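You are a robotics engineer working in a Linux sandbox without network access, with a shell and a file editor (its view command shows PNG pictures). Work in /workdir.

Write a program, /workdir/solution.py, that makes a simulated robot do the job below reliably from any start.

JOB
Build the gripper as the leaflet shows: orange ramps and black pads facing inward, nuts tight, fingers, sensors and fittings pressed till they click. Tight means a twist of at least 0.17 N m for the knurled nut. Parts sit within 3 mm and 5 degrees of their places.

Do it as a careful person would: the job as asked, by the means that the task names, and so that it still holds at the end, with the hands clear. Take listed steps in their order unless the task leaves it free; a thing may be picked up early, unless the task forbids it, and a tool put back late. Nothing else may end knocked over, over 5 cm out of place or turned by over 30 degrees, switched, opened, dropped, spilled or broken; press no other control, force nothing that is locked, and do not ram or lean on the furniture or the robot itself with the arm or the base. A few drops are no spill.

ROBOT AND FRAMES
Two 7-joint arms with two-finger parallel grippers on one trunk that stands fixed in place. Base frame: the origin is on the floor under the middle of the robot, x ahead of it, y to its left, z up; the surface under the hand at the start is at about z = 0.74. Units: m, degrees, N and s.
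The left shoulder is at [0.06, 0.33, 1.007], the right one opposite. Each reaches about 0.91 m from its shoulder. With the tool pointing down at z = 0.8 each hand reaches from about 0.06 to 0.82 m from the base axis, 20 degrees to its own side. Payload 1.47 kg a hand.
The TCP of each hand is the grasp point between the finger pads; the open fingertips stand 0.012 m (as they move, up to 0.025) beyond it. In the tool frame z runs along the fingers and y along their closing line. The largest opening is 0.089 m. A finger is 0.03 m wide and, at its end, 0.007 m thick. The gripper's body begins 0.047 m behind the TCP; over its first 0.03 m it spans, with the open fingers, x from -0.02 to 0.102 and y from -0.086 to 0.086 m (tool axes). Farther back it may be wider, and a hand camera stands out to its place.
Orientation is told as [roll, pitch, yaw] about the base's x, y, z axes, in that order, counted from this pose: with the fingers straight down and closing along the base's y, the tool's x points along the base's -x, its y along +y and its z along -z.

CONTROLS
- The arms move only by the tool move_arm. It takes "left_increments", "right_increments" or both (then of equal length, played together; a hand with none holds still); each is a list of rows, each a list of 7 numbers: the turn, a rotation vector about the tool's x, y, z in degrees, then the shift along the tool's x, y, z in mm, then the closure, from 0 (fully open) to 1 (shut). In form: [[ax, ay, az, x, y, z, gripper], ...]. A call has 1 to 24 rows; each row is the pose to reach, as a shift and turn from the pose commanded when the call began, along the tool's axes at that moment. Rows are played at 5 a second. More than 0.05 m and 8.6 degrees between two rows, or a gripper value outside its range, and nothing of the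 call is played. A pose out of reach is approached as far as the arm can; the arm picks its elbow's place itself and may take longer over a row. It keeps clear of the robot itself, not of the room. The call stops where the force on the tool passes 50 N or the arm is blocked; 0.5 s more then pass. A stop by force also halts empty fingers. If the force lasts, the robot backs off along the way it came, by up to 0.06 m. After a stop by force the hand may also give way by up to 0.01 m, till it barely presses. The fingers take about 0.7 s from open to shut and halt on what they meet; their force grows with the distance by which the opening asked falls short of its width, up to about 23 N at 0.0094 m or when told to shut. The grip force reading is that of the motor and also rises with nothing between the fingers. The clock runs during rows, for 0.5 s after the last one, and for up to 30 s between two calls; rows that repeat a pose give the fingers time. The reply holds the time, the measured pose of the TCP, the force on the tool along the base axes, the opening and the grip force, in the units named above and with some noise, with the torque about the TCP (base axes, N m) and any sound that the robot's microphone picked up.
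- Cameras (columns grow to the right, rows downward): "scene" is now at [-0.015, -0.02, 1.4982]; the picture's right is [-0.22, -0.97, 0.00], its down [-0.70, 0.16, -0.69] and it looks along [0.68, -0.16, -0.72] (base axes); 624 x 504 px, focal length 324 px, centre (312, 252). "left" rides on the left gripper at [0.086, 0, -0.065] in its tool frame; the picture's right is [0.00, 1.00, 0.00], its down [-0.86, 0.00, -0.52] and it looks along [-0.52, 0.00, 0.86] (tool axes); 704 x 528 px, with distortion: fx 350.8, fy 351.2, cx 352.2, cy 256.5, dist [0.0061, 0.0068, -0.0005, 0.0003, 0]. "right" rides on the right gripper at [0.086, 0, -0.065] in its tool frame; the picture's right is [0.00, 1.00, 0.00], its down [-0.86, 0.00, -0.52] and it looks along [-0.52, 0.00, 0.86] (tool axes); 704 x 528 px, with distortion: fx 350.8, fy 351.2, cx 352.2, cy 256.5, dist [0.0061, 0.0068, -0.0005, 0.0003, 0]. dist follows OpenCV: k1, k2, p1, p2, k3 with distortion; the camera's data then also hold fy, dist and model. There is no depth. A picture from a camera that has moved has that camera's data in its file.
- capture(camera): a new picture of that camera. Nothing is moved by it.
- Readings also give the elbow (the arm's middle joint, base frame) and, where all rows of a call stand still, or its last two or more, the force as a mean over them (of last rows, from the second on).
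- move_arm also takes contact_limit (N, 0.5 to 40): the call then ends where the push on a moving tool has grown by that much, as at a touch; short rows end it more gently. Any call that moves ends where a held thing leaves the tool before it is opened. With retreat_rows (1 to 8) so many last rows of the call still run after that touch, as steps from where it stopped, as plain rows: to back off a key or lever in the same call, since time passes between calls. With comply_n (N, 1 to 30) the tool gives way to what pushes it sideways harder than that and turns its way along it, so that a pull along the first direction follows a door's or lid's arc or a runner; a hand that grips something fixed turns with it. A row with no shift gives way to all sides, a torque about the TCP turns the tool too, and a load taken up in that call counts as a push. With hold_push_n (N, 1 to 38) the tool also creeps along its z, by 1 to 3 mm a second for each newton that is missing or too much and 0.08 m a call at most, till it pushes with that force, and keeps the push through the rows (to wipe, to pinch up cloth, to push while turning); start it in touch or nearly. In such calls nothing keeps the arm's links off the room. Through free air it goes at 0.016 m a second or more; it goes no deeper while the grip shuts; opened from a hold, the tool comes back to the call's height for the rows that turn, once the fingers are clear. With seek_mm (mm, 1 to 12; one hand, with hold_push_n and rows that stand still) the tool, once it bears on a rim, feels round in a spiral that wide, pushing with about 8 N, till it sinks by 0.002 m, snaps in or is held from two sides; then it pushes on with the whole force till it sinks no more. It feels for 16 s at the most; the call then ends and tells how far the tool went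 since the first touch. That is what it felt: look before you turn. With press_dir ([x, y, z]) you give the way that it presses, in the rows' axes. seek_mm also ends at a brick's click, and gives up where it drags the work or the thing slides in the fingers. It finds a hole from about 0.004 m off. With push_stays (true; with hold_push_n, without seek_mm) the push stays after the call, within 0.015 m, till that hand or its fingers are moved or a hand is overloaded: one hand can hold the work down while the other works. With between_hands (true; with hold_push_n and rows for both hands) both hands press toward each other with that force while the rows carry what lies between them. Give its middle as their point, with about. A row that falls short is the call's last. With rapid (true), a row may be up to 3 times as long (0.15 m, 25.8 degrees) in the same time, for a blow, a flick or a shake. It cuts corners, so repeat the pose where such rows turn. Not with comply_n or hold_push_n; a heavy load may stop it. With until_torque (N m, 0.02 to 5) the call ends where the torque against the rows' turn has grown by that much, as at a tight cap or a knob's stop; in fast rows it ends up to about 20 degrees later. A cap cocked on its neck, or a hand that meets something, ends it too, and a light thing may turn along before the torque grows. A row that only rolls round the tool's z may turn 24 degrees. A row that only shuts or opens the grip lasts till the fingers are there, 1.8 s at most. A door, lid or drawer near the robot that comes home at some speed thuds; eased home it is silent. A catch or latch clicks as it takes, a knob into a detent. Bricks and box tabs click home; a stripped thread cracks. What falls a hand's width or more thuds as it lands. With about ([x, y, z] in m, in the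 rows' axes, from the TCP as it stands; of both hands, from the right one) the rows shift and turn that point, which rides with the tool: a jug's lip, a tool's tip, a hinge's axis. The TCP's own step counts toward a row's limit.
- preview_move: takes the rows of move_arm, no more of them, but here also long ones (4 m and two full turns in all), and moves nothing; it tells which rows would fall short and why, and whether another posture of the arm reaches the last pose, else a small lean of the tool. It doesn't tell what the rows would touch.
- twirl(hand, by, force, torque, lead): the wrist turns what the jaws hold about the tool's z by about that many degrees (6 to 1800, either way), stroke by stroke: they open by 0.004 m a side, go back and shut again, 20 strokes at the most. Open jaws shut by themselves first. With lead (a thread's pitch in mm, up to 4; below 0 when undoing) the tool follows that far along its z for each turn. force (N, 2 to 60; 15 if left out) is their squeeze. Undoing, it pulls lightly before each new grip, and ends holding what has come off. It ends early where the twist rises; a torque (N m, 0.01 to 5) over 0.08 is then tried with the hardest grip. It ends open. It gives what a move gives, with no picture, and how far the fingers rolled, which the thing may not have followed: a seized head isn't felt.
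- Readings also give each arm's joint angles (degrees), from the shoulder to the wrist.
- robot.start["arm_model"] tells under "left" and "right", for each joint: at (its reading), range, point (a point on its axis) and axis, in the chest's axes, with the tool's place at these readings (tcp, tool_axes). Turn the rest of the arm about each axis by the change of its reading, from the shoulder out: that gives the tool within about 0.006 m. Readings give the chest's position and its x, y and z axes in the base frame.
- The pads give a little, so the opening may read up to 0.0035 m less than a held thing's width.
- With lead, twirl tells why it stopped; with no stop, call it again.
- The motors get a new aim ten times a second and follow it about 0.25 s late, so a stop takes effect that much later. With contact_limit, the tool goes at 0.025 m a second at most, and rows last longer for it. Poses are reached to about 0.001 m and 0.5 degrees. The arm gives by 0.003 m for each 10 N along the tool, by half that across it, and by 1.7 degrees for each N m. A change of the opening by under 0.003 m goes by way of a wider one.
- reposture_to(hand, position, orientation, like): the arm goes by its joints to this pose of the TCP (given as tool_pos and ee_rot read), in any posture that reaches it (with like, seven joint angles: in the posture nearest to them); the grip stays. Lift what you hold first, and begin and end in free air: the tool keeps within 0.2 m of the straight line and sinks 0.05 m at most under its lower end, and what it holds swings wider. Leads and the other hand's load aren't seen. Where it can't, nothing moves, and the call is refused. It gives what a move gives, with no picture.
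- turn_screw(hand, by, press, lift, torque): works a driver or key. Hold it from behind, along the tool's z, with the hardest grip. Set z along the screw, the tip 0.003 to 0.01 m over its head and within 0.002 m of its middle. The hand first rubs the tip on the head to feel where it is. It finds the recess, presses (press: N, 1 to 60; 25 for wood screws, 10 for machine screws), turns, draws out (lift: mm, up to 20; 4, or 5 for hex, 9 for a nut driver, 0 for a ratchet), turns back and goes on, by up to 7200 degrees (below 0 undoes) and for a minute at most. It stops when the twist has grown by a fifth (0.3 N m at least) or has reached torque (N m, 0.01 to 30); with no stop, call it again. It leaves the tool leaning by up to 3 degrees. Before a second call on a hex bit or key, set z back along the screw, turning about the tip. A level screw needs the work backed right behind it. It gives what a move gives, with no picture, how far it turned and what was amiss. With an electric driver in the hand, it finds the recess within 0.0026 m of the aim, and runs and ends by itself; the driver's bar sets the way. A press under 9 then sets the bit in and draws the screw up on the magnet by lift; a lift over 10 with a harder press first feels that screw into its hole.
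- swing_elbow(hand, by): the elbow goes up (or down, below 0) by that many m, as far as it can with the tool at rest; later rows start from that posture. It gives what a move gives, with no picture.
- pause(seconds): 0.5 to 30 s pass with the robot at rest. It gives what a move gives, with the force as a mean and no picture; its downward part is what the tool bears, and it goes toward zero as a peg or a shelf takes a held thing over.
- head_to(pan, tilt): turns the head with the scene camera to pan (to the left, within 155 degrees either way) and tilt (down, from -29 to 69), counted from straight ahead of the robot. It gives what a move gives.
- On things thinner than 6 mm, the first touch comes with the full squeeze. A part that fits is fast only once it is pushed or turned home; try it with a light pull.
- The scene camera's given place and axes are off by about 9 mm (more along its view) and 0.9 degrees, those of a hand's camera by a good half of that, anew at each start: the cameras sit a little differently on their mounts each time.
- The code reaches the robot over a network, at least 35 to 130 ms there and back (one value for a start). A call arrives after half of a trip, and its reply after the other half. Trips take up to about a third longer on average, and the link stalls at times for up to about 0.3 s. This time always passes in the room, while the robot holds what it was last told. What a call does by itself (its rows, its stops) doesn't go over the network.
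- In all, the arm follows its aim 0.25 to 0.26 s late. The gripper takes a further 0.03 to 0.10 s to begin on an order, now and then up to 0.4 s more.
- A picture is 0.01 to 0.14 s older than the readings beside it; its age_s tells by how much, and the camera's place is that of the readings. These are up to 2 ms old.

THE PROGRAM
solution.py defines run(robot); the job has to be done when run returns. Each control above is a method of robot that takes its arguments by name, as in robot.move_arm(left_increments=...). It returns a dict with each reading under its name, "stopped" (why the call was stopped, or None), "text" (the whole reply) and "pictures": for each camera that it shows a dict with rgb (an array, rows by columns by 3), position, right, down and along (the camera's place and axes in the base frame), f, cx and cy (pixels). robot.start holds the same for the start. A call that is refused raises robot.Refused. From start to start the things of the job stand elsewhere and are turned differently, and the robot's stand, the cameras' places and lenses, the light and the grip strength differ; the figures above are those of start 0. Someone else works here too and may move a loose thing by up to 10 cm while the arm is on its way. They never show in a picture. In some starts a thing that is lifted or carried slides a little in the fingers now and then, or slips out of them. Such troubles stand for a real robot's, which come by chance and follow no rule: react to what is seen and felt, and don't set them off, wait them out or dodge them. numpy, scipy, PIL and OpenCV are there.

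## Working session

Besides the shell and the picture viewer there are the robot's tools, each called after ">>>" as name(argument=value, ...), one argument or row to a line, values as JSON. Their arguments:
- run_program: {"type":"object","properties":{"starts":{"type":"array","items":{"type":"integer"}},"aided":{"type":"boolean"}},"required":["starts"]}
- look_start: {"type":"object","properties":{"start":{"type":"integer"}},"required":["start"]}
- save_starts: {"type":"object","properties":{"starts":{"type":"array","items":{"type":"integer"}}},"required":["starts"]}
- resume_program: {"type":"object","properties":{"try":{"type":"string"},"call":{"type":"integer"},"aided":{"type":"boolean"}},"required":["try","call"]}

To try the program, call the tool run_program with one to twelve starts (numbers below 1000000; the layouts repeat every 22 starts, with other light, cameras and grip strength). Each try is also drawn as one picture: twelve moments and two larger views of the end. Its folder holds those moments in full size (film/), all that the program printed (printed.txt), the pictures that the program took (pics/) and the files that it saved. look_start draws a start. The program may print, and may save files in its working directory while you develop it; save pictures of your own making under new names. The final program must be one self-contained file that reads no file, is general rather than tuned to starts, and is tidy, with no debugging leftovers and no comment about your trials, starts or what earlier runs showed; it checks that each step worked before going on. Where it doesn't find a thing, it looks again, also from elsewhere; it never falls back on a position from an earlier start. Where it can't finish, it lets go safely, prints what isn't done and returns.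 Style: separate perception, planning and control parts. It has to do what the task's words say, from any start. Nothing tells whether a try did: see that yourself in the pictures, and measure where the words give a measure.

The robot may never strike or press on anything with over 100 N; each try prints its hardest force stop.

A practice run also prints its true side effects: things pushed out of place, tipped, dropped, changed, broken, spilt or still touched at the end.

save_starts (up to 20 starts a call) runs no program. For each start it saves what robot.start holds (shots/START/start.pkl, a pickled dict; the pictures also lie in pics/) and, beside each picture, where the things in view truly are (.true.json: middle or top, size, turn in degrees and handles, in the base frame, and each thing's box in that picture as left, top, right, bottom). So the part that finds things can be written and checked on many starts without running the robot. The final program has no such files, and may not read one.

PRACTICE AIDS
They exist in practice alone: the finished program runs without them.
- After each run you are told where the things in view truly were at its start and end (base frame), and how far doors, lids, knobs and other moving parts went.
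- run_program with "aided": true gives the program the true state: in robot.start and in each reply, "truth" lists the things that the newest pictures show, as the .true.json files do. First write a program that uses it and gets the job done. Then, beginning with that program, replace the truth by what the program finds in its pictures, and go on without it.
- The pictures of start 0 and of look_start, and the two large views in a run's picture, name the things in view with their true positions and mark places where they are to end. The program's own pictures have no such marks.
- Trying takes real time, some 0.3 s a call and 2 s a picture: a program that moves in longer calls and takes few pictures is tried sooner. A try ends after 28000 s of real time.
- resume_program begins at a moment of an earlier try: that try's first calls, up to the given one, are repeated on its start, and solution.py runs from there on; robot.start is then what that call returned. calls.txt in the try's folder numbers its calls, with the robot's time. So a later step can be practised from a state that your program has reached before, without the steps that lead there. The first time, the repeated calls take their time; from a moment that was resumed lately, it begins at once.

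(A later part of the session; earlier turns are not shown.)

```bash
cd /workdir && cat src/f_parts.py
```

```text
# ======================================================================================================================
# Perception: the loose parts
# ======================================================================================================================

UNKNOWN, TABLE, GREY, DARK, RED, ORANGE, YELLOW, GREEN, BLUE = range(9)
HUES = {RED: (-18, 30), ORANGE: (-48, -18), YELLOW: (-105, -48), GREEN: (-180, -105), BLUE: (90, 165)}
REACH_PX = 48
NEUTRAL_TINT = np.array([0.13, 0.08])

# How well each pixel label speaks for a surface of a model. The flanks of steel mirror the table.
REWARDS = {colour: np.array([0] + [rewards.get(label, -0.8) for label in range(1, 9)], np.float32) for colour, rewards in {
    "steel": {GREY: 1, TABLE: 0, DARK: -0.3}, "white": {GREY: 1, DARK: -0.5}, "black": {DARK: 2, GREY: -0.2},
    "red": {RED: 1, ORANGE: 0.5, DARK: 0}, "orange": {ORANGE: 3, RED: 2, YELLOW: 0.5, GREY: -0.2, TABLE: -0.5},
    "yellow": {YELLOW: 1, DARK: 0}, "brass": {YELLOW: 1, DARK: 0, GREY: 0}, "green": {GREEN: 1, YELLOW: 0, DARK: 0},
    "blue": {BLUE: 1, DARK: 0}}.items()}
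MAIN_LABEL = {PISTON: YELLOW, BUSH: YELLOW, JAW: GREY, NUT: GREY, FINGER: GREY, BAR: BLUE, BLUE_FITTING: BLUE,
              RED_FITTING: RED, SENSOR: GREEN}


@dataclass(eq=False)
class Part:
    kind: Kind
    pose: np.ndarray

    @property
    def middle(self):
        return carry(self.pose, self.kind.shape.middle)

    @property
    def upright(self):
        return self.pose[2, 2] > 0.98

    @property
    def thing(self):
        return self.kind.shape, self.pose


CELL = 2.5


def table_grid(body, cell=CELL):
    """Points of the table top round the body, in rows of equal x."""
    xs, ys = body[0, 3] + np.arange(-330, 330, cell), body[1, 3] + np.arange(-460, 460, cell)
    return np.stack([*np.meshgrid(xs, ys, indexing="ij"), np.full((len(xs), len(ys)), body[2, 3])], axis=-1)


def log_colours(tones):
    """The tint (red and blue against green) and the brightness, both as logarithms."""
    logs = np.log(tones + 6)
    return logs[..., [0, 2]] - logs[..., 1:2], logs.max(axis=-1)


def table_colour(views, body):
    """The commonest tint of the table round the body in one camera's pictures, and its brightness."""
    points = table_grid(body, 6.0).reshape(-1, 3)
    points = points[(np.abs(points - body[:3, 3]) < (190, 250, 1)).all(axis=1)]
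    tints, brightness = log_colours(np.vstack([sample(view.tones, view.project(points[view.sees(points)])) for view in views]))
    tint = np.median(tints, axis=0)
    for width in (0.1, 0.05, 0.03):
        alike = np.linalg.norm(tints - tint, axis=1) < width
        tint = np.median(tints[alike], axis=0)
    return tint, np.median(brightness[alike])


def label_pixels(view):
    tint, brightness = log_colours(view.tones)
    tint, brightness = tint - view.mount.table_tint, brightness - view.mount.table_brightness
    strength, hue = np.linalg.norm(tint, axis=-1), np.degrees(np.arctan2(tint[..., 1], tint[..., 0]))
    labels = np.where(tint @ NEUTRAL_TINT > 0.4 * NEUTRAL_TINT @ NEUTRAL_TINT, GREY, TABLE).astype(np.uint8)
    labels[brightness < np.where(labels == GREY, -1.15, -1.3)] = DARK
    for label, (low, high) in HUES.items():
        labels[(hue >= low) & (hue < high) & (strength > (0.3 if label in (RED, ORANGE) else 0.22))] = label
    labels[~view.open_sight] = UNKNOWN
    return labels


def nearest_views(views, point, count=7):
    return sorted((view for view in views if view.sees(point[None])[0]), key=lambda view: np.linalg.norm(view.eye - point))[:count]


class Evidence:
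    """The labelled pixels of some pictures, less those that known things explain."""

    def __init__(self, views, known=()):
        self.labels, self.known = {view: label_pixels(view) for view in views}, []
        for thing in known:
            self.explain(*thing)

    def explain(self, shape, pose):
        self.known.append((shape, pose))
        for view, labels in self.labels.items():
            relative = inverse(view.pose) @ pose
            for colour in {solid.colour for solid in shape.solids}:
                area = np.zeros_like(labels)
                for solid in shape.solids:
                    if solid.colour == colour and carry(relative, solid.points)[:, 2].min() > 5:
                        view.paint(area, solid.points, relative, 1)
                expected = REWARDS[colour] > 0
                expected[[TABLE, GREY, DARK]] = True
                labels[(area > 0) & expected[labels]] = UNKNOWN
                expected[TABLE] = False
                labels[(cv2.dilate(area, np.ones((5, 5), np.uint8)) > 0) & expected[labels]] = UNKNOWN

    def uncover(self):
        """Brings back what may lie on top of the known things: all but the colour of the uppermost surface at each pixel."""
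        pieces = sorted(((solid, pose) for shape, pose in self.known for solid in shape.solids),
                        key=lambda piece: carry(piece[1], piece[0].points)[:, 2].max())
        colours = list(REWARDS)
        for view in self.labels:
            labels = self.labels[view] = label_pixels(view)
            surfaces = np.zeros_like(labels)
            for solid, pose in pieces:
                if carry(inverse(view.pose) @ pose, solid.points)[:, 2].min() > 5:
                    view.paint(surfaces, solid.points, inverse(view.pose) @ pose, 1 + colours.index(solid.colour))
            for number, colour in enumerate(colours, 1):
                area = cv2.dilate((surfaces == number).astype(np.uint8), np.ones((5, 5), np.uint8)) > 0
                if colour == "black":
                    labels[area & (labels == DARK)] = TABLE
                else:
                    labels[area & (REWARDS[colour] >= 0)[labels]] = UNKNOWN

    def confine(self, ground):
        """Drops the grey of whatever lies beyond the table's free top: floor, leaflets, other furniture."""
        for view, labels in self.labels.items():
            pixels = np.mgrid[1.5:view.size[1]:4, 1.5:view.size[0]:4][::-1].reshape(2, -1).T
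            beyond = ~ground.holds(view.on_level(pixels, ground.z), 2).reshape(-(-view.size[1] // 4), -1)
            beyond = cv2.resize(beyond.astype(np.uint8), tuple(view.size), interpolation=cv2.INTER_NEAREST) > 0
            labels[beyond & (labels <= DARK)] = UNKNOWN

    def votes(self, points):
        """For each point, how many pictures show each label there."""
        flat = points.reshape(-1, 3)
        counts = np.zeros((len(flat), 9), np.float32)
        for view, labels in self.labels.items():
            seen = np.flatnonzero(view.sees(flat))
            counts[seen, sample(labels, view.project(flat[seen]))] += 1
        return counts.reshape(*points.shape[:-1], 9)

    def best_views(self, point):
        """The nearest pictures in which nothing known hides this point."""
        return nearest_views([view for view, labels in self.labels.items() if sample(labels, view.project(point))[0] != UNKNOWN], point)

    def match(self, kind, pose, views, shifts=np.zeros((1, 3))):
        """For each shift of the part: its silhouettes' reward in mm², and how well they fit (1 at best)."""
        reward, spill, area = np.zeros((3, len(shifts)))
        middle = carry(pose, kind.shape.middle)
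        colours = sorted({solid.colour for solid in kind.shape.solids} | {"white"})
        rewards = np.concatenate([REWARDS[colour] for colour in colours])
        for view in views:
            relative = inverse(view.pose) @ pose
            local = carry(relative, kind.shape.points)
            if local[:, 2].min() < 20:
                continue
            pixels, scale = view.pixels(local), carry(relative, kind.shape.middle)[2] / view.focal[0]
            corner, rim = np.floor(pixels.min(axis=0)).astype(int) - 12, 2 * int(min(3 / scale, 8) + 1.5) + 1
            canvas = np.zeros(np.ceil(pixels.max(axis=0) - corner + 12).astype(int)[::-1], np.uint8)
            for solid in kind.shape.far_to_near(inverse(relative)[:3, 3]):
                view.paint(canvas, solid.points, relative, 2 + colours.index(solid.colour), corner)
                if solid.colour == "steel":
                    heights = solid.points @ pose[2, :3]
                    view.paint(canvas, solid.points[heights > heights.max() - 1.9], relative, 2 + colours.index("white"), corner)
            inner, outer = (cv2.dilate(canvas, np.ones((size, size), np.uint8)) > 0 for size in (3, rim))
            canvas[outer & ~inner] = 1
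            stride = 1 + int(np.sqrt(canvas.size / 2500))
            rows, columns = np.nonzero(canvas[::stride, ::stride])
            left, top = corner - REACH_PX
            patch = cv2.warpAffine(self.labels[view], np.array([[1.0, 0, -left], [0, 1, -top]]),
                                   tuple(np.array(canvas.shape[::-1]) + 2 * REACH_PX), flags=cv2.INTER_NEAREST)
            moves = np.clip(np.rint(view.project(middle + shifts) - view.project(middle)).astype(int) + REACH_PX, 0, 2 * REACH_PX)
            labels = patch.ravel()[(moves @ (1, patch.shape[1]))[:, None] + stride * (rows * patch.shape[1] + columns)]
            cases = labels + 9 * canvas[rows * stride, columns * stride] + 64 * np.arange(len(shifts))[:, None]
            areas = np.bincount(cases.ravel(), minlength=64 * len(shifts)).reshape(-1, 64) * (scale * stride) ** 2
            inside = areas[:, 18:18 + len(rewards)]
            reward += inside @ rewards
            area += inside @ ((rewards != 0) + 0.25 * (rewards == 0) * (np.arange(len(rewards)) % 9 != UNKNOWN))
            spill += areas[:, 9 + MAIN_LABEL[kind]]
        return reward - 0.5 * spill, (reward - 1.5 * spill) / np.maximum(area, 100)

    def shows_ramp(self, pose, views):
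        """Whether the orange ramp is seen where a jaw at this pose has it; None if that place is out of sight."""
        *others, ramp = JAW.shape.solids
        points = (ramp.points + ramp.points.mean(axis=0)) / 2
        labels = [np.zeros(0, int)]
        for view in views:
            eye = carry(inverse(pose), view.eye)
            shown = carry(pose, points[np.all([np.isinf(solid.entry(points, eye - points, -0.3)) for solid in others], axis=0)])
            labels.append(sample(self.labels[view], view.project(shown[view.sees(shown)])))
        labels = np.concatenate(labels)
        labels = labels[labels != UNKNOWN]
        return np.isin(labels, (ORANGE, RED)).mean() > 0.35 if len(labels) >= 4 else None


class Ground:
    """A map of the table round the body: where its top is, and the leaflets that lean at the back."""

    def __init__(self, evidence, body):
        self.grid, self.z = table_grid(body), body[2, 3]
        votes = evidence.votes(self.grid)
        green = (votes[..., TABLE] > 0.3 * votes[..., 1:].sum(axis=-1)).astype(np.uint8)
        green = cv2.morphologyEx(green, cv2.MORPH_OPEN, np.ones((3, 3), np.uint8))
        _, regions, stats, _ = cv2.connectedComponentsWithStats(green, connectivity=4)
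        green = (regions == 1 + stats[1:, cv2.CC_STAT_AREA].argmax()).astype(np.uint8)
        top = cv2.fillConvexPoly(np.zeros_like(green), cv2.convexHull(cv2.findNonZero(green)), 1)
        self.bare, columns = green > 0, top.mean(axis=0) > 0.3
        behind = (self.grid[..., 0] > body[0, 3] + 100) & columns & (green == 0)
        behind = cv2.morphologyEx(behind.astype(np.uint8), cv2.MORPH_OPEN, np.ones((21, 21), np.uint8))
        count, regions, stats, _ = cv2.connectedComponentsWithStats(behind, connectivity=4)
        self.leaflets = []
        for number in range(1, count):
            region = regions == number
            front = int(np.percentile(region.argmax(axis=0)[region.any(axis=0)], 30))
            foot = self.grid[min(front + 6, len(top) - 1), region[min(front + 6, len(top) - 1)]]
            if len(foot) and stats[number, cv2.CC_STAT_TOP] + stats[number, cv2.CC_STAT_HEIGHT] == len(top):
                self.leaflets.append(leaflet_shape(self.grid[front, 0, 0] - CELL, foot[:, 1].min(), foot[:, 1].max(), self.z))
                top[front:] &= ~region[front:]
        self.inset = cv2.distanceTransform(np.pad(top, 1), cv2.DIST_L2, 3)[1:-1, 1:-1] * CELL

    def cells(self, points):
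        """The column and row of the map at each point."""
        return (points - self.grid[0, 0])[..., 1::-1] / CELL

    def holds(self, points, margin=0.0):
        """Which points lie over the table's top, at least so far from its edge."""
        return sample(self.inset, self.cells(points)) > max(margin, CELL)

    def clutter(self, evidence, things):
        """Points of whatever else stands on the table: places through which no picture shows its top."""
        points, found = self.grid[self.holds(self.grid, 14)], [np.zeros((0, 3))]
        for height in (4, 9, 14, 20, 28, 36, 44, 52, 60):
            votes = evidence.votes(points + height * Z)
            solid = votes[:, TABLE + 1:].sum(axis=1)
            points = points[(solid >= 2) & (votes[:, TABLE] < 0.15 * solid)]
            found.append(points + height * Z)
        found = np.vstack(found)
        return found[np.min([shape.distance(carry(inverse(pose), found)) for shape, pose in things], axis=0) > 3]


def refined(kind, pose, views, blockers=(), loose=False):
    """The pose fitted to the pictures' edges: along the table, or, if loose, in all six ways."""
    middle = carry(pose, kind.shape.middle)
    about, rest = frame(middle), frame(-middle) @ pose
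    spread = (4, 4, 4, 8, 8, 8) if loose else (3, 3, 0.01, 0.01, 0.01, 10)
    step = fit_edges(kind.shape, views, lambda x, view: inverse(view.pose) @ nudged(about, x) @ rest, spread, blockers)[0]
    return nudged(about, step) @ rest


SURE, LIKELY, CLOSE_UP = 0.7, 0.55, 0.6


def likeness(evidence, kind, pose, views):
    """How well the pictures show this part, by colours and edges; about 1 at best."""
    score = (min(evidence.match(kind, pose, views)[1][0], 1.0) + edge_support(kind.shape, pose, views, evidence.known)) / 2
    return score + ({True: 0.05, None: -0.05, False: -0.2}[evidence.shows_ramp(pose, views)] if kind is JAW else 0)


def guesses(kind, spot, upright):
    """Rough poses of a part whose middle is over a spot of the table."""
    if kind is BAR:
        rests = [frame(lift * Z, turn(Y, tilt)) @ kind.rests[0] for lift, tilt in ((0, 0), (14, 0), (9, 30), (9, -30))]
        return [frame(spot, turn(Z, yaw)) @ rest for rest in rests for yaw in range(0, 180, 5)] if upright else []
    rests = kind.rests[:1] if upright else kind.rests[1:]
    return [frame(spot, turn(Z, yaw)) @ rest for rest in rests
            for yaw in (range(0, 360, 15) if abs(rest[2, 2]) < 0.9 else range(0, 360 // kind.symmetry, 15) if kind.symmetry else (0,))]


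def identify(evidence, spot, kinds, upright, leeway=8.0):
    """The part that best explains the pictures near a spot of the table, with how well it does."""
    views = evidence.best_views(spot + 8 * Z)
    steps = np.linspace(-leeway, leeway, 9)
    shifts = np.array([(x, y, 0) for x in steps for y in steps])
    found = []
    for kind in kinds if views else ():
        ranked = []
        for pose in guesses(kind, spot, upright):
            rewards = evidence.match(kind, pose, views[:4], shifts)[0]
            ranked.append((rewards.max(), shifted(pose, shifts[rewards.argmax()])))
        for reward, pose in sorted(ranked, key=lambda entry: -entry[0])[:3]:
            if reward > 0:
                for _ in range(3 if kind is BAR else 1):
                    pose = refined(kind, pose, views, evidence.known, loose=kind is BAR)
                if kind is BAR and carry(pose, kind.shape.points)[:, 2].max() < spot[2] + 8.5:
                    pose = settled(kind, pose, spot[2])
                found.append((likeness(evidence, kind, pose, views) - (0 if upright else 0.05), Part(kind, pose)))
    return max(found, key=lambda entry: entry[0], default=(0.0, None))


def colour_spots(evidence, points):
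    """Places in a piece of the table's grid where the pictures agree on a part's colour, with the kinds that may be there."""
    spots = []
    for height in (4, 9, 15):
        votes = evidence.votes(points + height * Z)
        seen = votes[..., 1:].sum(axis=-1)
        for label, share in [(label, 0.75) for label in set(MAIN_LABEL.values())] + [(GREY, 0.5)]:
            agreed = (votes[..., label] >= 2) & (votes[..., label] > share * seen)
            _, _, stats, centres = cv2.connectedComponentsWithStats(agreed.astype(np.uint8))
            for area, (column, row) in zip(stats[1:, cv2.CC_STAT_AREA] * CELL ** 2, centres[1:]):
                kinds = [kind for kind in KINDS if MAIN_LABEL[kind] == label and
                         (2500 < area < 9000 if kind is BAR else 50 < area < 2500)]
                if kinds:
                    spots.append((kinds != [BAR], -share, -area, points[0, 0] + CELL * np.array([row, column, 0]), kinds))
    distinct = []
    for *_, spot, kinds in sorted(spots, key=lambda entry: entry[:3]):
        if not any(np.linalg.norm(spot - other) < 7 and kinds == same for other, same in distinct):
            distinct.append((spot, kinds))
    return distinct


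def find_parts(evidence, ground, wanted):
    """The loose parts that the pictures show on the table; `wanted` lists a kind for each part that is sought."""
    wanted, found, doubtful = list(wanted), [], []

    def taken(point):
        return any(part.kind.shape.distance(carry(inverse(part.pose), point)) < 3 for part in found)

    def accept(part):
        found.append(part)
        wanted.remove(part.kind)
        evidence.explain(*part.thing)

    for upright in (True, True, False):  # a part that hid another is out of the way the second time
        for spot, kinds in colour_spots(evidence, ground.grid) if wanted else ():
            if set(kinds) & set(wanted) and ground.holds(spot) and not taken(spot + 9 * Z):
                score, part = identify(evidence, spot, [kind for kind in kinds if kind in wanted], upright)
                if score > SURE:
                    accept(part)
                elif score > LIKELY:
                    doubtful.append((score, part))
    for _, part in sorted(doubtful, key=lambda entry: -entry[0]):
        if part.kind in wanted and not taken(part.middle):
            accept(part)
    return found


def colour_clumps(evidence, ground, labels):
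    """The middles of the largest pieces of the room over the table on whose colour the pictures agree, with that label."""
    points = ground.grid[::2, ::2, None] + np.arange(5, 120, 2 * CELL)[:, None] * Z
    votes, clumps = evidence.votes(points), []
    seen = votes[..., 1:].sum(axis=-1)
    for label in labels:
        numbers, count = ndimage.label((votes[..., label] >= np.maximum(0.65 * seen, 3)) & ground.holds(points))
        for members in (points[numbers == number] for number in 1 + np.argsort(-np.bincount(numbers.ravel())[1:])[:5]):
            if 8 <= len(members) < 800:
                clumps.append((members.mean(axis=0), label))
    return clumps


def tumbled(evidence, kind, middle):
    """The part, however it may lean, that best explains the pictures round a point, with how well it does."""
    views, chance, centred = evidence.best_views(middle), np.random.default_rng(0), frame(-kind.shape.middle)
    places = [frame(middle, rotation) for rotation in Rotation.random(400 if kind.symmetry else 80, chance).as_matrix()]
    for leeway, spread in ((5, 15), (3, 8), (1.5, 0)):
        shifts, ranked = leeway * np.array(list(itertools.product((0, -1, 1), repeat=3))), []
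        for place in places:
            rewards = evidence.match(kind, place @ centred, views[:5], shifts)[0]
            ranked.append((rewards.max(), shifted(place, shifts[rewards.argmax()])))
        best = [place for _, place in sorted(ranked, key=lambda entry: -entry[0])[:8]]
        places = best + [nudged(place, np.r_[0, 0, 0, chance.normal(0, spread, 3)]) for place in best * 12]
    found = []
    for place in best:
        pose = (place @ frame(rotation=turn(X, 180)) if kind.reversible and place[2, 2] < 0 else place) @ centred
        for _ in range(3):
            pose = refined(kind, pose, views, evidence.known, loose=True)
        found.append((likeness(evidence, kind, pose, views), Part(kind, pose)))
    return max(found, key=lambda entry: entry[0])


def find_strays(evidence, ground, wanted):
    """Parts that have come to lie on top of something or lean against it; `wanted` lists a kind for each one."""
    wanted, found = list(wanted), []
    evidence.uncover()
    evidence.confine(ground)
    tried = [tumbled(evidence, kind, middle) for middle, label in colour_clumps(evidence, ground, {MAIN_LABEL[kind] for kind in wanted})
             for kind in dict.fromkeys(wanted) if MAIN_LABEL[kind] == label]
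    for score, part in sorted(tried, key=lambda entry: -entry[0]):
        if score > LIKELY and part.kind in wanted and all(np.linalg.norm(part.middle - other.middle) > 12 for other in found):
            found.append(part)
            wanted.remove(part.kind)
            evidence.explain(*part.thing)
    return found


@dataclass(eq=False)
class Bench:
    """What is known of the workplace. `filled` counts the seats that have their part."""
    body: np.ndarray
    ground: Ground = None
    clutter: np.ndarray = field(default_factory=lambda: np.zeros((0, 3)))
    loose: list = field(default_factory=list)
    filled: int = 0

    @property
    def assembly(self):
        return [(BODY, self.body)] + [(seat.kind.shape, self.body @ seat.pose) for seat in SEATS[:self.filled]]

    def things(self, without=None):
        return self.assembly + [part.thing for part in self.loose if part is not without]

    def fill(self):
        """Counts the next seat as filled if a part is known to sit in its place. Returns whether one is."""
        seat = SEATS[self.filled]
        for part in self.loose:
            distance, angle = gap_between(part.pose, self.body @ seat.pose)
            if part.kind is seat.kind and distance < 1.9 and angle < 4.5:
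                self.loose.remove(part)
                self.filled += 1
                return True
        return False

    @property
    def missing(self):
        """A kind for each part that is still needed and whose place isn't known."""
        kinds = [seat.kind for seat in SEATS[self.filled:]]
        for part in self.loose:
            kinds.remove(part.kind)
        return kinds

    def map(self, views, thorough=False):
        """Finds the table, the loose parts and the clutter anew. A part may already stand in the next seat."""
        for mount in {view.mount for view in views}:
            mount.table_tint, mount.table_brightness = table_colour([view for view in views if view.mount is mount], self.body)
        seat, evidence = SEATS[self.filled], Evidence(views, self.assembly)
        pose = pose_in_seat(nearest_views(views, carry(self.body @ seat.pose, seat.kind.shape.middle)), seat, self)
        self.loose = [] if pose is None else [Part(seat.kind, pose)]
        for part in self.loose:
            evidence.explain(*part.thing)
        self.ground = Ground(evidence, self.body)
        evidence.confine(self.ground)
        self.loose += find_parts(evidence, self.ground, self.missing)
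        if thorough and self.missing:
            self.loose += find_strays(evidence, self.ground, self.missing)
        self.clutter = self.ground.clutter(evidence, evidence.known)


def locate(view, part, bench):
    """The pose at which a close view shows a loose part, near where it was last; None if it isn't there."""
    evidence, kind = Evidence([view], bench.things(without=part)), part.kind
    relative = inverse(view.pose) @ part.pose
    if len(outline(view, kind.shape, relative, evidence.known).pixels) < 0.4 * len(kind.shape.edges(inverse(relative)[:3, 3])):
        return part.pose

    def rated(guess):
        pose = refined(kind, guess, [view], evidence.known)
        return max(likeness(evidence, kind, pose, [view]), edge_support(kind.shape, pose, [view], evidence.known) - 0.05), pose

    score, pose = rated(part.pose)
    if score <= CLOSE_UP:
        steps = np.linspace(-12, 12, 13)
        shifts = np.array([(x, y, 0) for x in steps for y in steps])
        turned = [frame(part.middle, turn(Z, yaw)) @ frame(-part.middle) @ part.pose for yaw in (0, -4, 4, -10, 10)]
        score, pose = max((rated(shifted(guess, shifts[evidence.match(kind, guess, [view], shifts)[0].argmax()])) for guess in turned),
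                          key=lambda entry: entry[0])
    return pose if score > CLOSE_UP else None


def pose_in_seat(views, seat, bench):
    """The pose of a part that stands in this seat or on its rim; None if the pictures show none. Height takes two pictures."""
    place, known, stereo = bench.body @ seat.pose, bench.assembly, len(views) > 1
    poses = [refined(seat.kind, shifted(place, height * Z), views, known, loose=stereo)
             for height in (np.arange(0, min(seat.depth, 21) + 1, 2.5) if stereo else (0,))] if views else []
    support, pose = max(((edge_support(seat.kind.shape, pose, views, known), pose) for pose in poses),
                        key=lambda entry: entry[0], default=(0.0, None))
    return pose if support > 0.55 and np.linalg.norm(pose[:2, 3] - place[:2, 3]) < 4 else None


class Imprint:
    """How a part lay in the fingers when they had just closed, and the edges it showed then. They tell later if it has slid."""
    SLIDES = np.arange(-7, 10.1, 0.25)

    def __init__(self, view, kind, expected, blockers):
        camera, aside = inverse(view.mount.seat), unit(np.cross(view.tool[:3, 1], Z)) @ view.tool[:3, :3]
        step, _, support = fit_edges(kind.shape, [view], lambda x, _: camera @ shifted(expected, x[0] * aside), (1.5,), blockers)
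        self.held = shifted(expected, step[0] * aside) if support > 0.5 else expected
        line = outline(view, kind.shape, camera @ self.held, blockers)
        offsets, strength = find_edges(view, line, 1.5)
        self.points, self.normals, self.offsets = carry(camera @ self.held, line.points), line.normals, offsets
        self.along = camera[:3, 2]
        motion = unit(view.pixels(self.points + self.along) - line.pixels)
        self.weights = trust(strength) * (motion * line.normals).sum(axis=1) ** 2

    def agreement(self, view, slide):
        pixels = view.pixels(self.points + slide * self.along) + self.offsets[:, None] * self.normals
        offsets, strength = find_edges(view, Outline(self.points, pixels, self.normals, np.zeros(len(pixels))), 1.5)
        return self.weights @ (trust(strength) * np.exp(-(offsets / 1.2) ** 2)) / max(self.weights.sum(), 3)

    def slide(self, view):
        """How far the part has plainly slid out along the fingers; None if the picture leaves that open."""
        scores = np.array([self.agreement(view, slide) for slide in self.SLIDES])
        unmoved = scores[np.abs(self.SLIDES) < 0.6].max()
        if scores.max() > max(0.55, unmoved + 0.25):
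            return float(self.SLIDES[scores.argmax()])
        return 0.0 if unmoved > 0.4 else None
```

```bash
cd /workdir && cat src/g_space.py src/h_plan.py
```

```text
# ======================================================================================================================
# Planning: reach, free space and routes
# ======================================================================================================================

ARM_LENGTH, WRIST_BACK, WRIST_ASIDE = 638.0, 247.0, 76.0
ROLL_MIDDLE, ROLL_RANGE = 157.0, 142.0
WRIST = Shape([box(both(50), both(50), both(50))], outlined=[])


class Reach:
    """Which tool poses one arm can take, and which way round its wrist gets from one to the next."""

    def __init__(self, side, shoulder):
        self.side, self.sign, self.shoulder = side, (1 if side == "right" else -1), np.asarray(shoulder, float)

    def wrist(self, pose):
        """Where the wrist's bending joint is: behind the hand, and off its axis toward the shoulder."""
        behind, axis = pose[:3, 3] - WRIST_BACK * pose[:3, 2], pose[:3, 2]
        return behind + WRIST_ASIDE * unit(np.cross(axis, np.cross(self.shoulder - behind, axis)))

    def stretch(self, pose):
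        return np.linalg.norm(self.wrist(pose) - self.shoulder)

    def middle_yaw(self, pose):
        return bearing(pose[:3, 3] - WRIST_BACK * pose[:3, 2] - self.shoulder) - self.sign * ROLL_MIDDLE

    def roll(self, pose):
        """How far the last joint is from the middle of its range."""
        return self.sign * wrapped(self.middle_yaw(pose) - yaw_and_lean(pose[:3, :3])[0])

    def allows(self, pose):
        return 260 < self.stretch(pose) < ARM_LENGTH and abs(self.roll(pose)) < ROLL_RANGE

    def strain(self, pose):
        """A cost that grows toward the ends of the arm's range."""
        return (self.roll(pose) / 90) ** 2 + max(0.0, self.stretch(pose) - 590, (400 - self.stretch(pose)) / 2) / 25

    def between(self, a, b, step=40.0, roll=None, twist=8.0):
        """Poses from a (left out) to b in even steps. `roll` is the last joint's reading at a, where known."""
        (yaw_a, lean_a), (yaw_b, lean_b) = yaw_and_lean(a[:3, :3]), yaw_and_lean(b[:3, :3])
        near_a = self.middle_yaw(a) - self.sign * (self.roll(a) if roll is None else roll)
        near_b = self.middle_yaw(b) - self.sign * self.roll(b)
        yaw_a, yaw_b = near_a + wrapped(yaw_a - near_a), near_b + wrapped(yaw_b - near_b)
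        swing = abs(yaw_b - yaw_a) + np.linalg.norm(lean_b - lean_a)
        count = max(1, int(np.ceil(max(np.linalg.norm(b[:3, 3] - a[:3, 3]) / step, swing / twist))))
        return [frame(a[:3, 3] + s * (b[:3, 3] - a[:3, 3]), attitude(yaw_a + s * (yaw_b - yaw_a), lean_a + s * (lean_b - lean_a)))
                for s in np.arange(1, count + 1) / count]


class Space:
    """What a hand and its load must keep clear of: the table, known things and other clutter."""

    def __init__(self, floor, things=(), clutter=np.zeros((0, 3))):
        self.floor, self.things = floor, [(shape, inverse(pose), carry(pose, shape.middle)) for shape, pose in things]
        self.points = np.vstack([clutter] + [carry(pose, shape.wires) for shape, pose in things])

    @classmethod
    def on(cls, bench, without=None):
        return cls(bench.ground.z, bench.things(without) + [(leaflet, np.eye(4)) for leaflet in bench.ground.leaflets], bench.clutter)

    def headroom(self, shape, pose):
        return carry(pose, shape.points)[:, 2].min() - self.floor

    def gap(self, shape, pose, enough=15.0):
        """The shape's distance from everything but the table, up to `enough`."""
        corners, gap = carry(pose, shape.points), enough
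        bounds = corners.min(axis=0) - enough, corners.max(axis=0) + enough
        near = carry(inverse(pose), self.points[((self.points > bounds[0]) & (self.points < bounds[1])).all(axis=1)])
        for solid in shape.solids if len(near) else ():
            gap = solid.distance(near[((near > solid.bounds[0] - gap) & (near < solid.bounds[1] + gap)).all(axis=1)]).min(initial=gap)
            if gap < 0:
                return gap
        for other, into, middle in self.things:
            close = corners[np.linalg.norm(corners - middle, axis=1) < other.radius + gap]
            if len(close):
                gap = min(gap, other.distance(carry(into, close)).min())
        return gap

    def clear(self, shapes, pose, margin):
        """`shapes` are (shape, its pose in the tool's frame)."""
        return all(self.headroom(shape, pose @ held) >= margin and self.gap(shape, pose @ held, margin + 1) >= margin
                   for shape, held in shapes)

    def admits(self, reach, pose):
        """Whether the arm can take this pose with its wrist free."""
        return reach.allows(pose) and self.clear([(WRIST, np.eye(4))], frame(reach.wrist(pose)), 10)


def route(reach, space, shapes, start, goal, roll=None, margin=14.0):
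    """Waypoints from start to goal: straight if that is free, else over the lowest free level. None if there is none."""
    def free(waypoints):
        poses = reach.between(start, waypoints[0], 12, roll)
        for a, b in zip(waypoints, waypoints[1:]):
            poses += reach.between(a, b, 12)
        ends = [min(np.linalg.norm(pose[:2, 3] - end[:2, 3]) + gap_between(pose, end)[1] for end in (start, goal)) for pose in poses]
        return all(reach.stretch(pose) < ARM_LENGTH + 8 and space.clear(shapes, pose, min(margin, 2 + end / 2))
                   for pose, end in zip(poses, ends))

    if free([goal]):
        return [goal]
    for rise in (0, 25, 50, 80, 120):
        level = max(start[2, 3], goal[2, 3]) + rise
        for inward in (0, 40):
            above = [shifted(end, (level - end[2, 3]) * Z - inward * unit((end[:3, 3] - reach.shoulder) * (1, 1, 0)))
                     for end in (start, goal)]
            if free(above + [goal]):
                return above + [goal]
    return None


SIGHT = unit((-0.42, 0, 0.91))  # a line of sight, in the tool's frame, that passes well clear of the fingers
CAMERA = np.array([86.0, 0.0, -65.0])


def viewpoints(reach, space, target, heading, slant, distance, opening=FULL_OPENING):
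    """Tool poses that look at a point, the best first: along a bearing, slanting from the vertical by about so much."""
    options = itertools.product(range(-90, 91, 15), range(-5, 50, 5), (0, 25, 50, 90))
    for aside, tried, back in sorted(options, key=lambda o: abs(o[0]) / 2 + abs(o[1] - slant) + o[2] / 3):
        across = turn(Z, heading + aside) @ Y
        rotation = attitude(heading + aside, across * (angle_between(SIGHT, Z) - tried))
        pose = frame(target - rotation @ ((distance + back) * SIGHT + CAMERA), rotation)
        if reach.allows(pose) and space.clear([(hand_shape(round(opening)), np.eye(4))], pose, 15):
            yield pose


# ======================================================================================================================
# Planning: grips and moves
# ======================================================================================================================

HOVER, OVER_SEAT, OVER_TABLE = 65.0, 14.0, 35.0
TOLERANCES = ((10, 4.0), (7, 2.0), (5, 0.8))  # how much wider than a part the fingers open, and the least gap round them


@dataclass(eq=False)
class Grip:
    width: float
    tool: np.ndarray  # the tool's pose in the part's frame
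    landing: np.ndarray  # a pose, over the origin, in which the part can be set down with this grip
    cost: float


@dataclass(eq=False)
class Move:
    """One arm takes a part to its seat or, without a seat, to a better place on the table."""
    reach: Reach
    part: Part
    grip: Grip
    opening: float
    way_in: np.ndarray  # the direction from which the hand comes to the part
    way_out: np.ndarray  # the direction in which it lifts the part; None for one that stands in its seat and stays there
    cost: float
    goal: np.ndarray = None  # the part's pose in the end
    seat: Seat = None

    @property
    def grasp(self):
        return self.part.pose @ self.grip.tool

    @property
    def hover(self):
        return shifted(self.grasp, HOVER * self.way_in)

    @property
    def release(self):
        return self.goal @ self.grip.tool

    @property
    def arrival(self):
        """The tool's pose from which the part is lowered."""
        return shifted(self.release, (self.seat.depth + OVER_SEAT if self.seat else OVER_TABLE) * Z)


def first(moves):
    return next(filter(None, moves), None)


def cheapest(moves):
    return min((move for move in moves if np.isfinite(move.cost)), key=lambda move: move.cost, default=None)


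def fitting_grips(kind):
    """Grips from straight above that leave the fingers clear of the part's seat."""
    for rank, (pinch, tips) in enumerate((pinch, tips) for pinch in kind.pinches for tips in pinch.tips):
        yaws = range(0, 360, 15) if pinch.axis is None else (pinch.axis - 90, pinch.axis + 90)
        for yaw, offset in itertools.product(yaws, (0, -22, 22) if kind is BAR else (0,)):
            place = offset * attitude(yaw)[:, 0] + (tips + fingertip(pinch.width)) * Z
            yield Grip(pinch.width, frame(place, attitude(yaw)), kind.rests[0], rank * (2 if kind is BAR else 1) + abs(offset) / 20)


def closing_lines(pose, pinch):
    """Pairs of the pinched faces' normal and a line to close along, in the base frame."""
    bearings = bearing(pose[2, :3]) + np.arange(0, 360, 15) if pinch.axis is None else (pinch.axis, pinch.axis + 180)
    normals = [pose[:3, :3] @ turn(Z, angle) @ X for angle in bearings]
    return [(normal, unit(normal * (1, 1, share))) for normal in normals if abs(normal[2]) < 0.65
            for share in ((1,) if pinch.axis is None or abs(normal[2]) < 0.15 else (0.3, 0, 0.6))]


def steadiness(shape, rotation, line):
    """How far a resting part can be tilted about a level line, either way, before it tips."""
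    points = (shape.points - shape.mass_centre) @ rotation.T
    feet = points[points[:, 2] < points[:, 2].min() + 0.1]
    across = feet @ unit(np.cross(line, Z))
    return np.degrees(np.arctan2(min(across.max(), -across.min()), -feet[0, 2]))


def landings(kind, pose, line, righting):
    """Poses over the origin in which a part that is held along this line can be let go, each with its cost.

    Without righting it lands on the same face, or just as it lies. Else it lands upright, or on its side if that is a step toward it;
    it may then be let go still leaning, by half of what would tip it back.
    """
    rotation = pose[:3, :3]
    if not righting:
        rest = settled(kind, pose, 0)
        yield kind.standing(rest[:3, :3]), 0.0
        if gap_between(rest, pose)[1] > 5:
            yield kind.standing(rotation), 1.5
        return
    ups = [up for up in kind.ups if up[2] > rotation[2, 2] + 0.15 and (up[2] > 0.98 or abs(up[2]) < 0.1)]
    for up in np.unique(np.round([same for up in ups for same in kind.spun(up, np.cross(Z, line @ rotation))], 6), axis=0):
        lean = lean_of(rotation @ up)
        if abs(rotation @ up @ line) < 0.3 and angle_between(rotation @ up, Z) < 125:
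            for short in (0, steadiness(kind.shape, turn(lean, -1) @ rotation, lean) / 2):
                yield kind.standing(turn(short * unit(lean) - lean) @ rotation), short / 15 + 4 * (up[2] < 0.98)


def grips_along(kind, pose, pinch, normal, rotation, offset, landing):
    """The grips with this rotation of the tool, from the deepest that the table allows to the least that gets a hold."""
    axis, line, along = pose[:3, 2], rotation[:, 1], rotation[:, 2]
    heights, sideways = np.arange(pinch.low + 0.5, pinch.high), np.arange(-pinch.breadth / 2, pinch.breadth / 2 + 0.1, 2.0)
    face = (heights[:, None, None] * axis + sideways[:, None] * np.cross(axis, normal)).reshape(-1, 3) + pose[:3, 3]
    face = face[kind.shape.distance(carry(inverse(pose), face)) < 0.1]
    faces = [face + side * pinch.width / 2 * normal for side in (-1, 1)]
    width = pinch.width * abs(normal @ line) + (pinch.high - pinch.low) * abs(axis @ line)
    hand, tip = hand_shape(round(width + 2)), fingertip(width)
    level = frame(face.mean(axis=0) + offset * rotation[:, 0] - tip * along, rotation)
    ends = level, landing @ inverse(pose) @ level
    spare = np.where(hand.points[:, 2] > tip - 12, 1.2, 7.0)
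    deepest = min([12.0] + [(carry(end, hand.points)[:, 2] - spare).min() / max(-end[2, 2], 0.1) for end in ends])
    awkward = sum(angle_between(end[:3, 2], -Z) for end in ends) / 40 + abs(offset) / max(8, pinch.breadth / 4)
    for depth in np.arange(deepest, -11, -4.0):
        into = inverse(shifted(level, depth * along))
        covered = min(np.sum((np.abs(points[:, 0]) < 13.5) & (points[:, 2] < tip)) for points in (carry(into, f) for f in faces))
        if covered < (24 if pinch.breadth else 5):
            return
        if hand.distance(carry(into @ pose, kind.shape.wires)).min() > 0.2:
            yield Grip(width, inverse(into @ pose), landing, awkward + 4 * max(0.0, 1 - covered / (90 if pinch.breadth else 13)) ** 2)


@functools.lru_cache(maxsize=None)
def carrying_grips(kind, up, height, righting):
    """Grips, leaning as need be, by which a part can be taken up and set down on the table; the plainest first.

    `up` is the part's direction that points up, and `height` that of its lowest point above the table.
    """
    pose, grips = shifted(kind.standing(righted(unit(up))), height * Z), []
    if kind is BAR:
        pitches, offsets = range(-15, 16, 15), range(-66, 67, 22)
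    else:
        pitches, offsets = (range(-65, 66, 5), range(-18, 19, 3)) if righting else (range(-60, 61, 10), range(-18, 19, 6))
    for pinch in kind.pinches:
        for normal, line in closing_lines(pose, pinch):
            for (landing, cost), pitch in itertools.product(landings(kind, pose, line, righting), pitches):
                along = turn(line, pitch) @ unit(line * line[2] - Z)
                rotation = np.c_[np.cross(line, along), line, along]
                if angle_between(landing[:3, :3] @ pose[:3, :3].T @ along, -Z) < 76:
                    grips += [replace(grip, cost=grip.cost + cost) for offset in offsets
                              for grip in grips_along(kind, pose, pinch, normal, rotation, offset, landing)]
    return sorted(grips, key=lambda grip: grip.cost)


class Planner:
    """Chooses the next move toward filling a seat."""

    def __init__(self, bench, reaches, failures=()):
        self.bench, self.reaches, self.failures = bench, reaches, list(failures)

    def avoid(self, reach, pose, strikes=1):
        """Notes a tool pose at which something went wrong. Two strikes rule it out."""
        self.failures += [(reach, pose)] * strikes

    def strain(self, reach, pose):
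        gaps = [gap_between(pose, failed) for other, failed in self.failures if other is reach]
        strikes = sum(distance < 8 and angle < 25 for distance, angle in gaps)
        return reach.strain(pose) + 4 * strikes if strikes < 2 else np.inf

    def before(self, seat):
        """A planner for the time when this seat is the next."""
        filled = SEATS.index(seat)
        loose = [part for part in self.bench.loose if any(part.kind is other.kind for other in SEATS[filled:])]
        return Planner(replace(self.bench, filled=filled, loose=loose), self.reaches, self.failures)

    def bolder(self, by):
        """A planner that takes the clutter to be so much lower than mapped: pictures only tell how high it may be."""
        return Planner(replace(self.bench, clutter=self.bench.clutter - by * Z), self.reaches, self.failures)

    def next_move(self, seat):
        parts = [part for part in self.bench.loose if part.kind is seat.kind]
        return (first(self.finishing(part, seat) for part in parts) or self.rescue(seat)
                or self.fetching(parts, seat) or self.clearing(parts)
                or self.bolder(8).fetching(parts, seat) or self.bolder(40).fetching(parts, seat))

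    def finishing(self, part, seat):
        """The best move that takes hold of a part that already stands in the seat; None for any other part."""
        space, place = Space.on(self.bench, part), self.bench.body @ seat.pose
        if np.linalg.norm(part.pose[:2, 3] - place[:2, 3]) > 4:
            return None
        moves = [Move(reach, part, grip, grip.width + 8, Z, None, grip.cost, place, seat)
                 for reach in self.reaches for grip in fitting_grips(part.kind)]
        return cheapest(replace(move, cost=move.cost + self.arrival_cost(space, move, 0.5)) for move in moves)

    def rescue(self, seat):
        """A move that takes a part away from beside the body before the growing assembly shuts it in; None if none is due."""
        for part in self.bench.loose:
            last = [other for other in SEATS if other.kind is part.kind][-1]
            if last is not seat and BODY.distance(carry(inverse(self.bench.body), part.middle)) < 60:
                later = self.before(last).difficulty(part)
                if later > 8 and self.difficulty(part) < later + 1:
                    move = first(self.staging(part, last, tolerance) for tolerance in TOLERANCES)
                    if move:
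                        return move
        return None

    def difficulty(self, part, righting=False):
        """What it costs to take the part up at all."""
        for rank, tolerance in enumerate(TOLERANCES):
            for pickup in self.carrying_pickups(part, tolerance, righting, 12)[:1]:
                return 6 * rank + pickup.cost
        return np.inf

    def fetching(self, parts, seat):
        """The roomiest move that brings one of these parts to the seat, or else to a better place for that."""
        for tolerance in TOLERANCES:
            move = (cheapest(filter(None, (self.fitting(part, seat, tolerance) for part in parts)))
                    or first(self.staging(part, seat, tolerance) for part in parts))
            if move:
                return move
        return None

    def clearing(self, parts):
        """A move that takes away a neighbour of one of these parts."""
        neighbours = [other for other in self.bench.loose if other not in parts and
                      any(other.kind.shape.distance(carry(inverse(other.pose), part.middle)) < 50 for part in parts)]
        return first(self.staging(other, None, tolerance) for tolerance in TOLERANCES for other in neighbours)

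    def pickups(self, space, part, grip, tolerance):
        """The moves, as yet without a goal, by which an arm can take the part by this grip."""
        (play, margin), grasp, shape = tolerance, part.pose @ grip.tool, part.kind.shape
        reaches = [reach for reach in self.reaches if space.admits(reach, grasp)]
        wide, tight = hand_shape(round(grip.width + play)), hand_shape(round(grip.width))
        if not reaches or space.headroom(wide, grasp) < 0.5:
            return []
        gap = min(space.gap(hand, grasp, 10) for hand in (wide, tight))
        if gap < margin:
            return []
        touching, wires, stretches = space.gap(shape, part.pose), carry(part.pose, shape.wires), np.linspace(5, HOVER, 9)
        away = unit((part.middle - space.points[np.linalg.norm(space.points - part.middle, axis=1).argmin()]) * (1, 1, 0))

        def hand_passes(way):
            return all(space.gap(wide, shifted(grasp, far * way), margin) >= margin for far in stretches)

        def spares_part(way):
            return all(wide.distance(carry(inverse(shifted(grasp, far * way)), wires)).min() > 1 for far in stretches)

        def part_passes(way):
            return all(space.gap(shape, shifted(part.pose, far * way)) >= min(margin, touching - 0.5 + far / 12) for far in stretches)

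        ways = unit([Z, -grasp[:3, 2], Z + 0.2 * away, Z + 0.6 * away, 0.3 * Z + away])
        way_in = next((way for way in ways[:4] if spares_part(way) and hand_passes(way)), None)
        way_out = None if way_in is None else next((way for way in ways if part_passes(way) and hand_passes(way)), None)
        if way_out is None:
            return []
        moves = [Move(reach, part, grip, grip.width + play, way_in, way_out, grip.cost + (10 - gap) / 3 + self.strain(reach, grasp))
                 for reach in reaches if all(reach.allows(shifted(grasp, HOVER * way)) for way in (way_in, way_out))]
        return [move for move in moves if np.isfinite(move.cost)]

    def carrying_pickups(self, part, tolerance, righting, count):
        """So many of the plainest ways to take the part up as it lies, the cheapest first."""
        space = Space.on(self.bench, part)
        height = round(max(space.headroom(*part.thing), 0))
        grips = carrying_grips(part.kind, tuple(part.pose[2, :3].round(2)), height, righting)
        pickups = (move for grip in grips for move in self.pickups(space, part, grip, tolerance))
        return sorted(itertools.islice(pickups, count), key=lambda move: move.cost)

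    def arrival_cost(self, space, move, margin):
        """What it costs to set the part at the move's goal and let go; infinite if that can't be done."""
        pose, hand = move.release, hand_shape(round(move.opening))
        if not (space.admits(move.reach, pose) and move.reach.allows(move.arrival)):
            return np.inf
        gap = min(space.gap(hand, shifted(pose, height * Z), 8) for height in (0, 12, 25, 40))
        twirling = move.seat is not None and move.seat.fixing == "screw"
        return np.inf if gap < margin else (8 - gap) / 4 + self.strain(move.reach, pose) * (4 if twirling else 1)

    def fitting(self, part, seat, tolerance):
        """The best move that takes the part straight to the seat; None if there is none."""
        if not part.upright:
            return None
        space, place, symmetry = Space.on(self.bench, part), self.bench.body @ seat.pose, part.kind.symmetry
        goals = [place @ frame(rotation=turn(Z, yaw)) for yaw in range(0, 360, 360 // symmetry if symmetry else 15)]
        pickups = [move for grip in fitting_grips(part.kind) for move in self.pickups(space, part, grip, tolerance)]
        if not symmetry:
            pickups = [move for reach in self.reaches
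                       for move in sorted((move for move in pickups if move.reach is reach), key=lambda move: move.cost)[:1]]
        moves = [replace(pickup, goal=goal, seat=seat) for pickup in pickups for goal in goals]
        for move in moves:
            move.cost += self.arrival_cost(space, move, 0.5) + np.linalg.norm(part.middle - place[:3, 3]) / 200
        return cheapest(moves)

    def free_spots(self, space, part):
        """Roomy places on the table, the handiest first."""
        ground = self.bench.ground
        free = (ground.bare & (ground.inset > 15)).astype(np.uint8)
        columns, rows = np.clip(np.rint(ground.cells(space.points)), 0, np.array(free.shape[::-1]) - 1).astype(int).T
        free[rows, columns] = 0
        room, spots = cv2.distanceTransform(free, cv2.DIST_L2, 3)[::4, ::4] * CELL, ground.grid[::4, ::4]
        farther = np.max([np.linalg.norm(spots - reach.shoulder, axis=-1) for reach in self.reaches], axis=0)
        cost = 3 * np.maximum(60 - room, 0) + 0.5 * np.maximum(farther - 620, 0) + 0.1 * np.linalg.norm(spots - part.middle, axis=-1)
        chosen = []
        for spot in spots[room > 24][cost[room > 24].argsort()]:
            if len(chosen) < 40 and all(np.linalg.norm(spot - other) > 25 for other in chosen):
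                chosen.append(spot)
        return chosen

    def staging(self, part, seat, tolerance):
        """A move to a free place on the table from which the part can go on to the seat; None if there is none."""
        aims = (False,) if part.upright else (True, False)
        pickups = (pickup for righting in aims for pickup in self.carrying_pickups(part, tolerance, righting, 60)[:12:2])
        return first(self.to_table(pickup, seat) for pickup in pickups)

    def to_table(self, pickup, seat):
        """The same pickup, with a free place on the table as its goal; None if there is none."""
        part, space = pickup.part, Space.on(self.bench, pickup.part)
        for spot in self.free_spots(space, part):
            goals = [frame(spot, turn(Z, yaw)) @ pickup.grip.landing for yaw in range(0, 360, 20)]
            moves = [replace(pickup, goal=goal, seat=None) for goal in goals if self.has_room(space, part.kind.shape, goal)]
            moves = sorted(((self.arrival_cost(space, move, 5), move) for move in moves), key=lambda entry: entry[0])
            count = 8 if part.kind.symmetry or pickup.grip.landing[2, 2] < 0.8 else 1
            moves = [(cost + self.onward_cost(move, seat), move) for cost, move in moves[:count] if cost < np.inf]
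            cost, move = min(moves, key=lambda entry: entry[0], default=(np.inf, None))
            if cost < np.inf:
                return move
        return None

    def has_room(self, space, shape, pose):
        ground, points = self.bench.ground, carry(pose, shape.wires)
        return (ground.holds(points, 20) & sample(ground.bare, ground.cells(points))).all() and space.gap(shape, pose) >= 12

    def onward_cost(self, move, seat):
        """What it costs to fit the part, or else to right it, from where this move leaves it."""
        if seat is None:
            return 0.0
        staged = Part(move.part.kind, settled(move.part.kind, move.goal, self.bench.ground.z))
        bench = replace(self.bench, loose=[staged if part is move.part else part for part in self.bench.loose])
        planner = Planner(bench, self.reaches, self.failures).before(seat)
        if not staged.upright:
            return planner.difficulty(staged, righting=True)
        fitting = planner.fitting(staged, seat, TOLERANCES[0])
        return fitting.cost if fitting else np.inf
```

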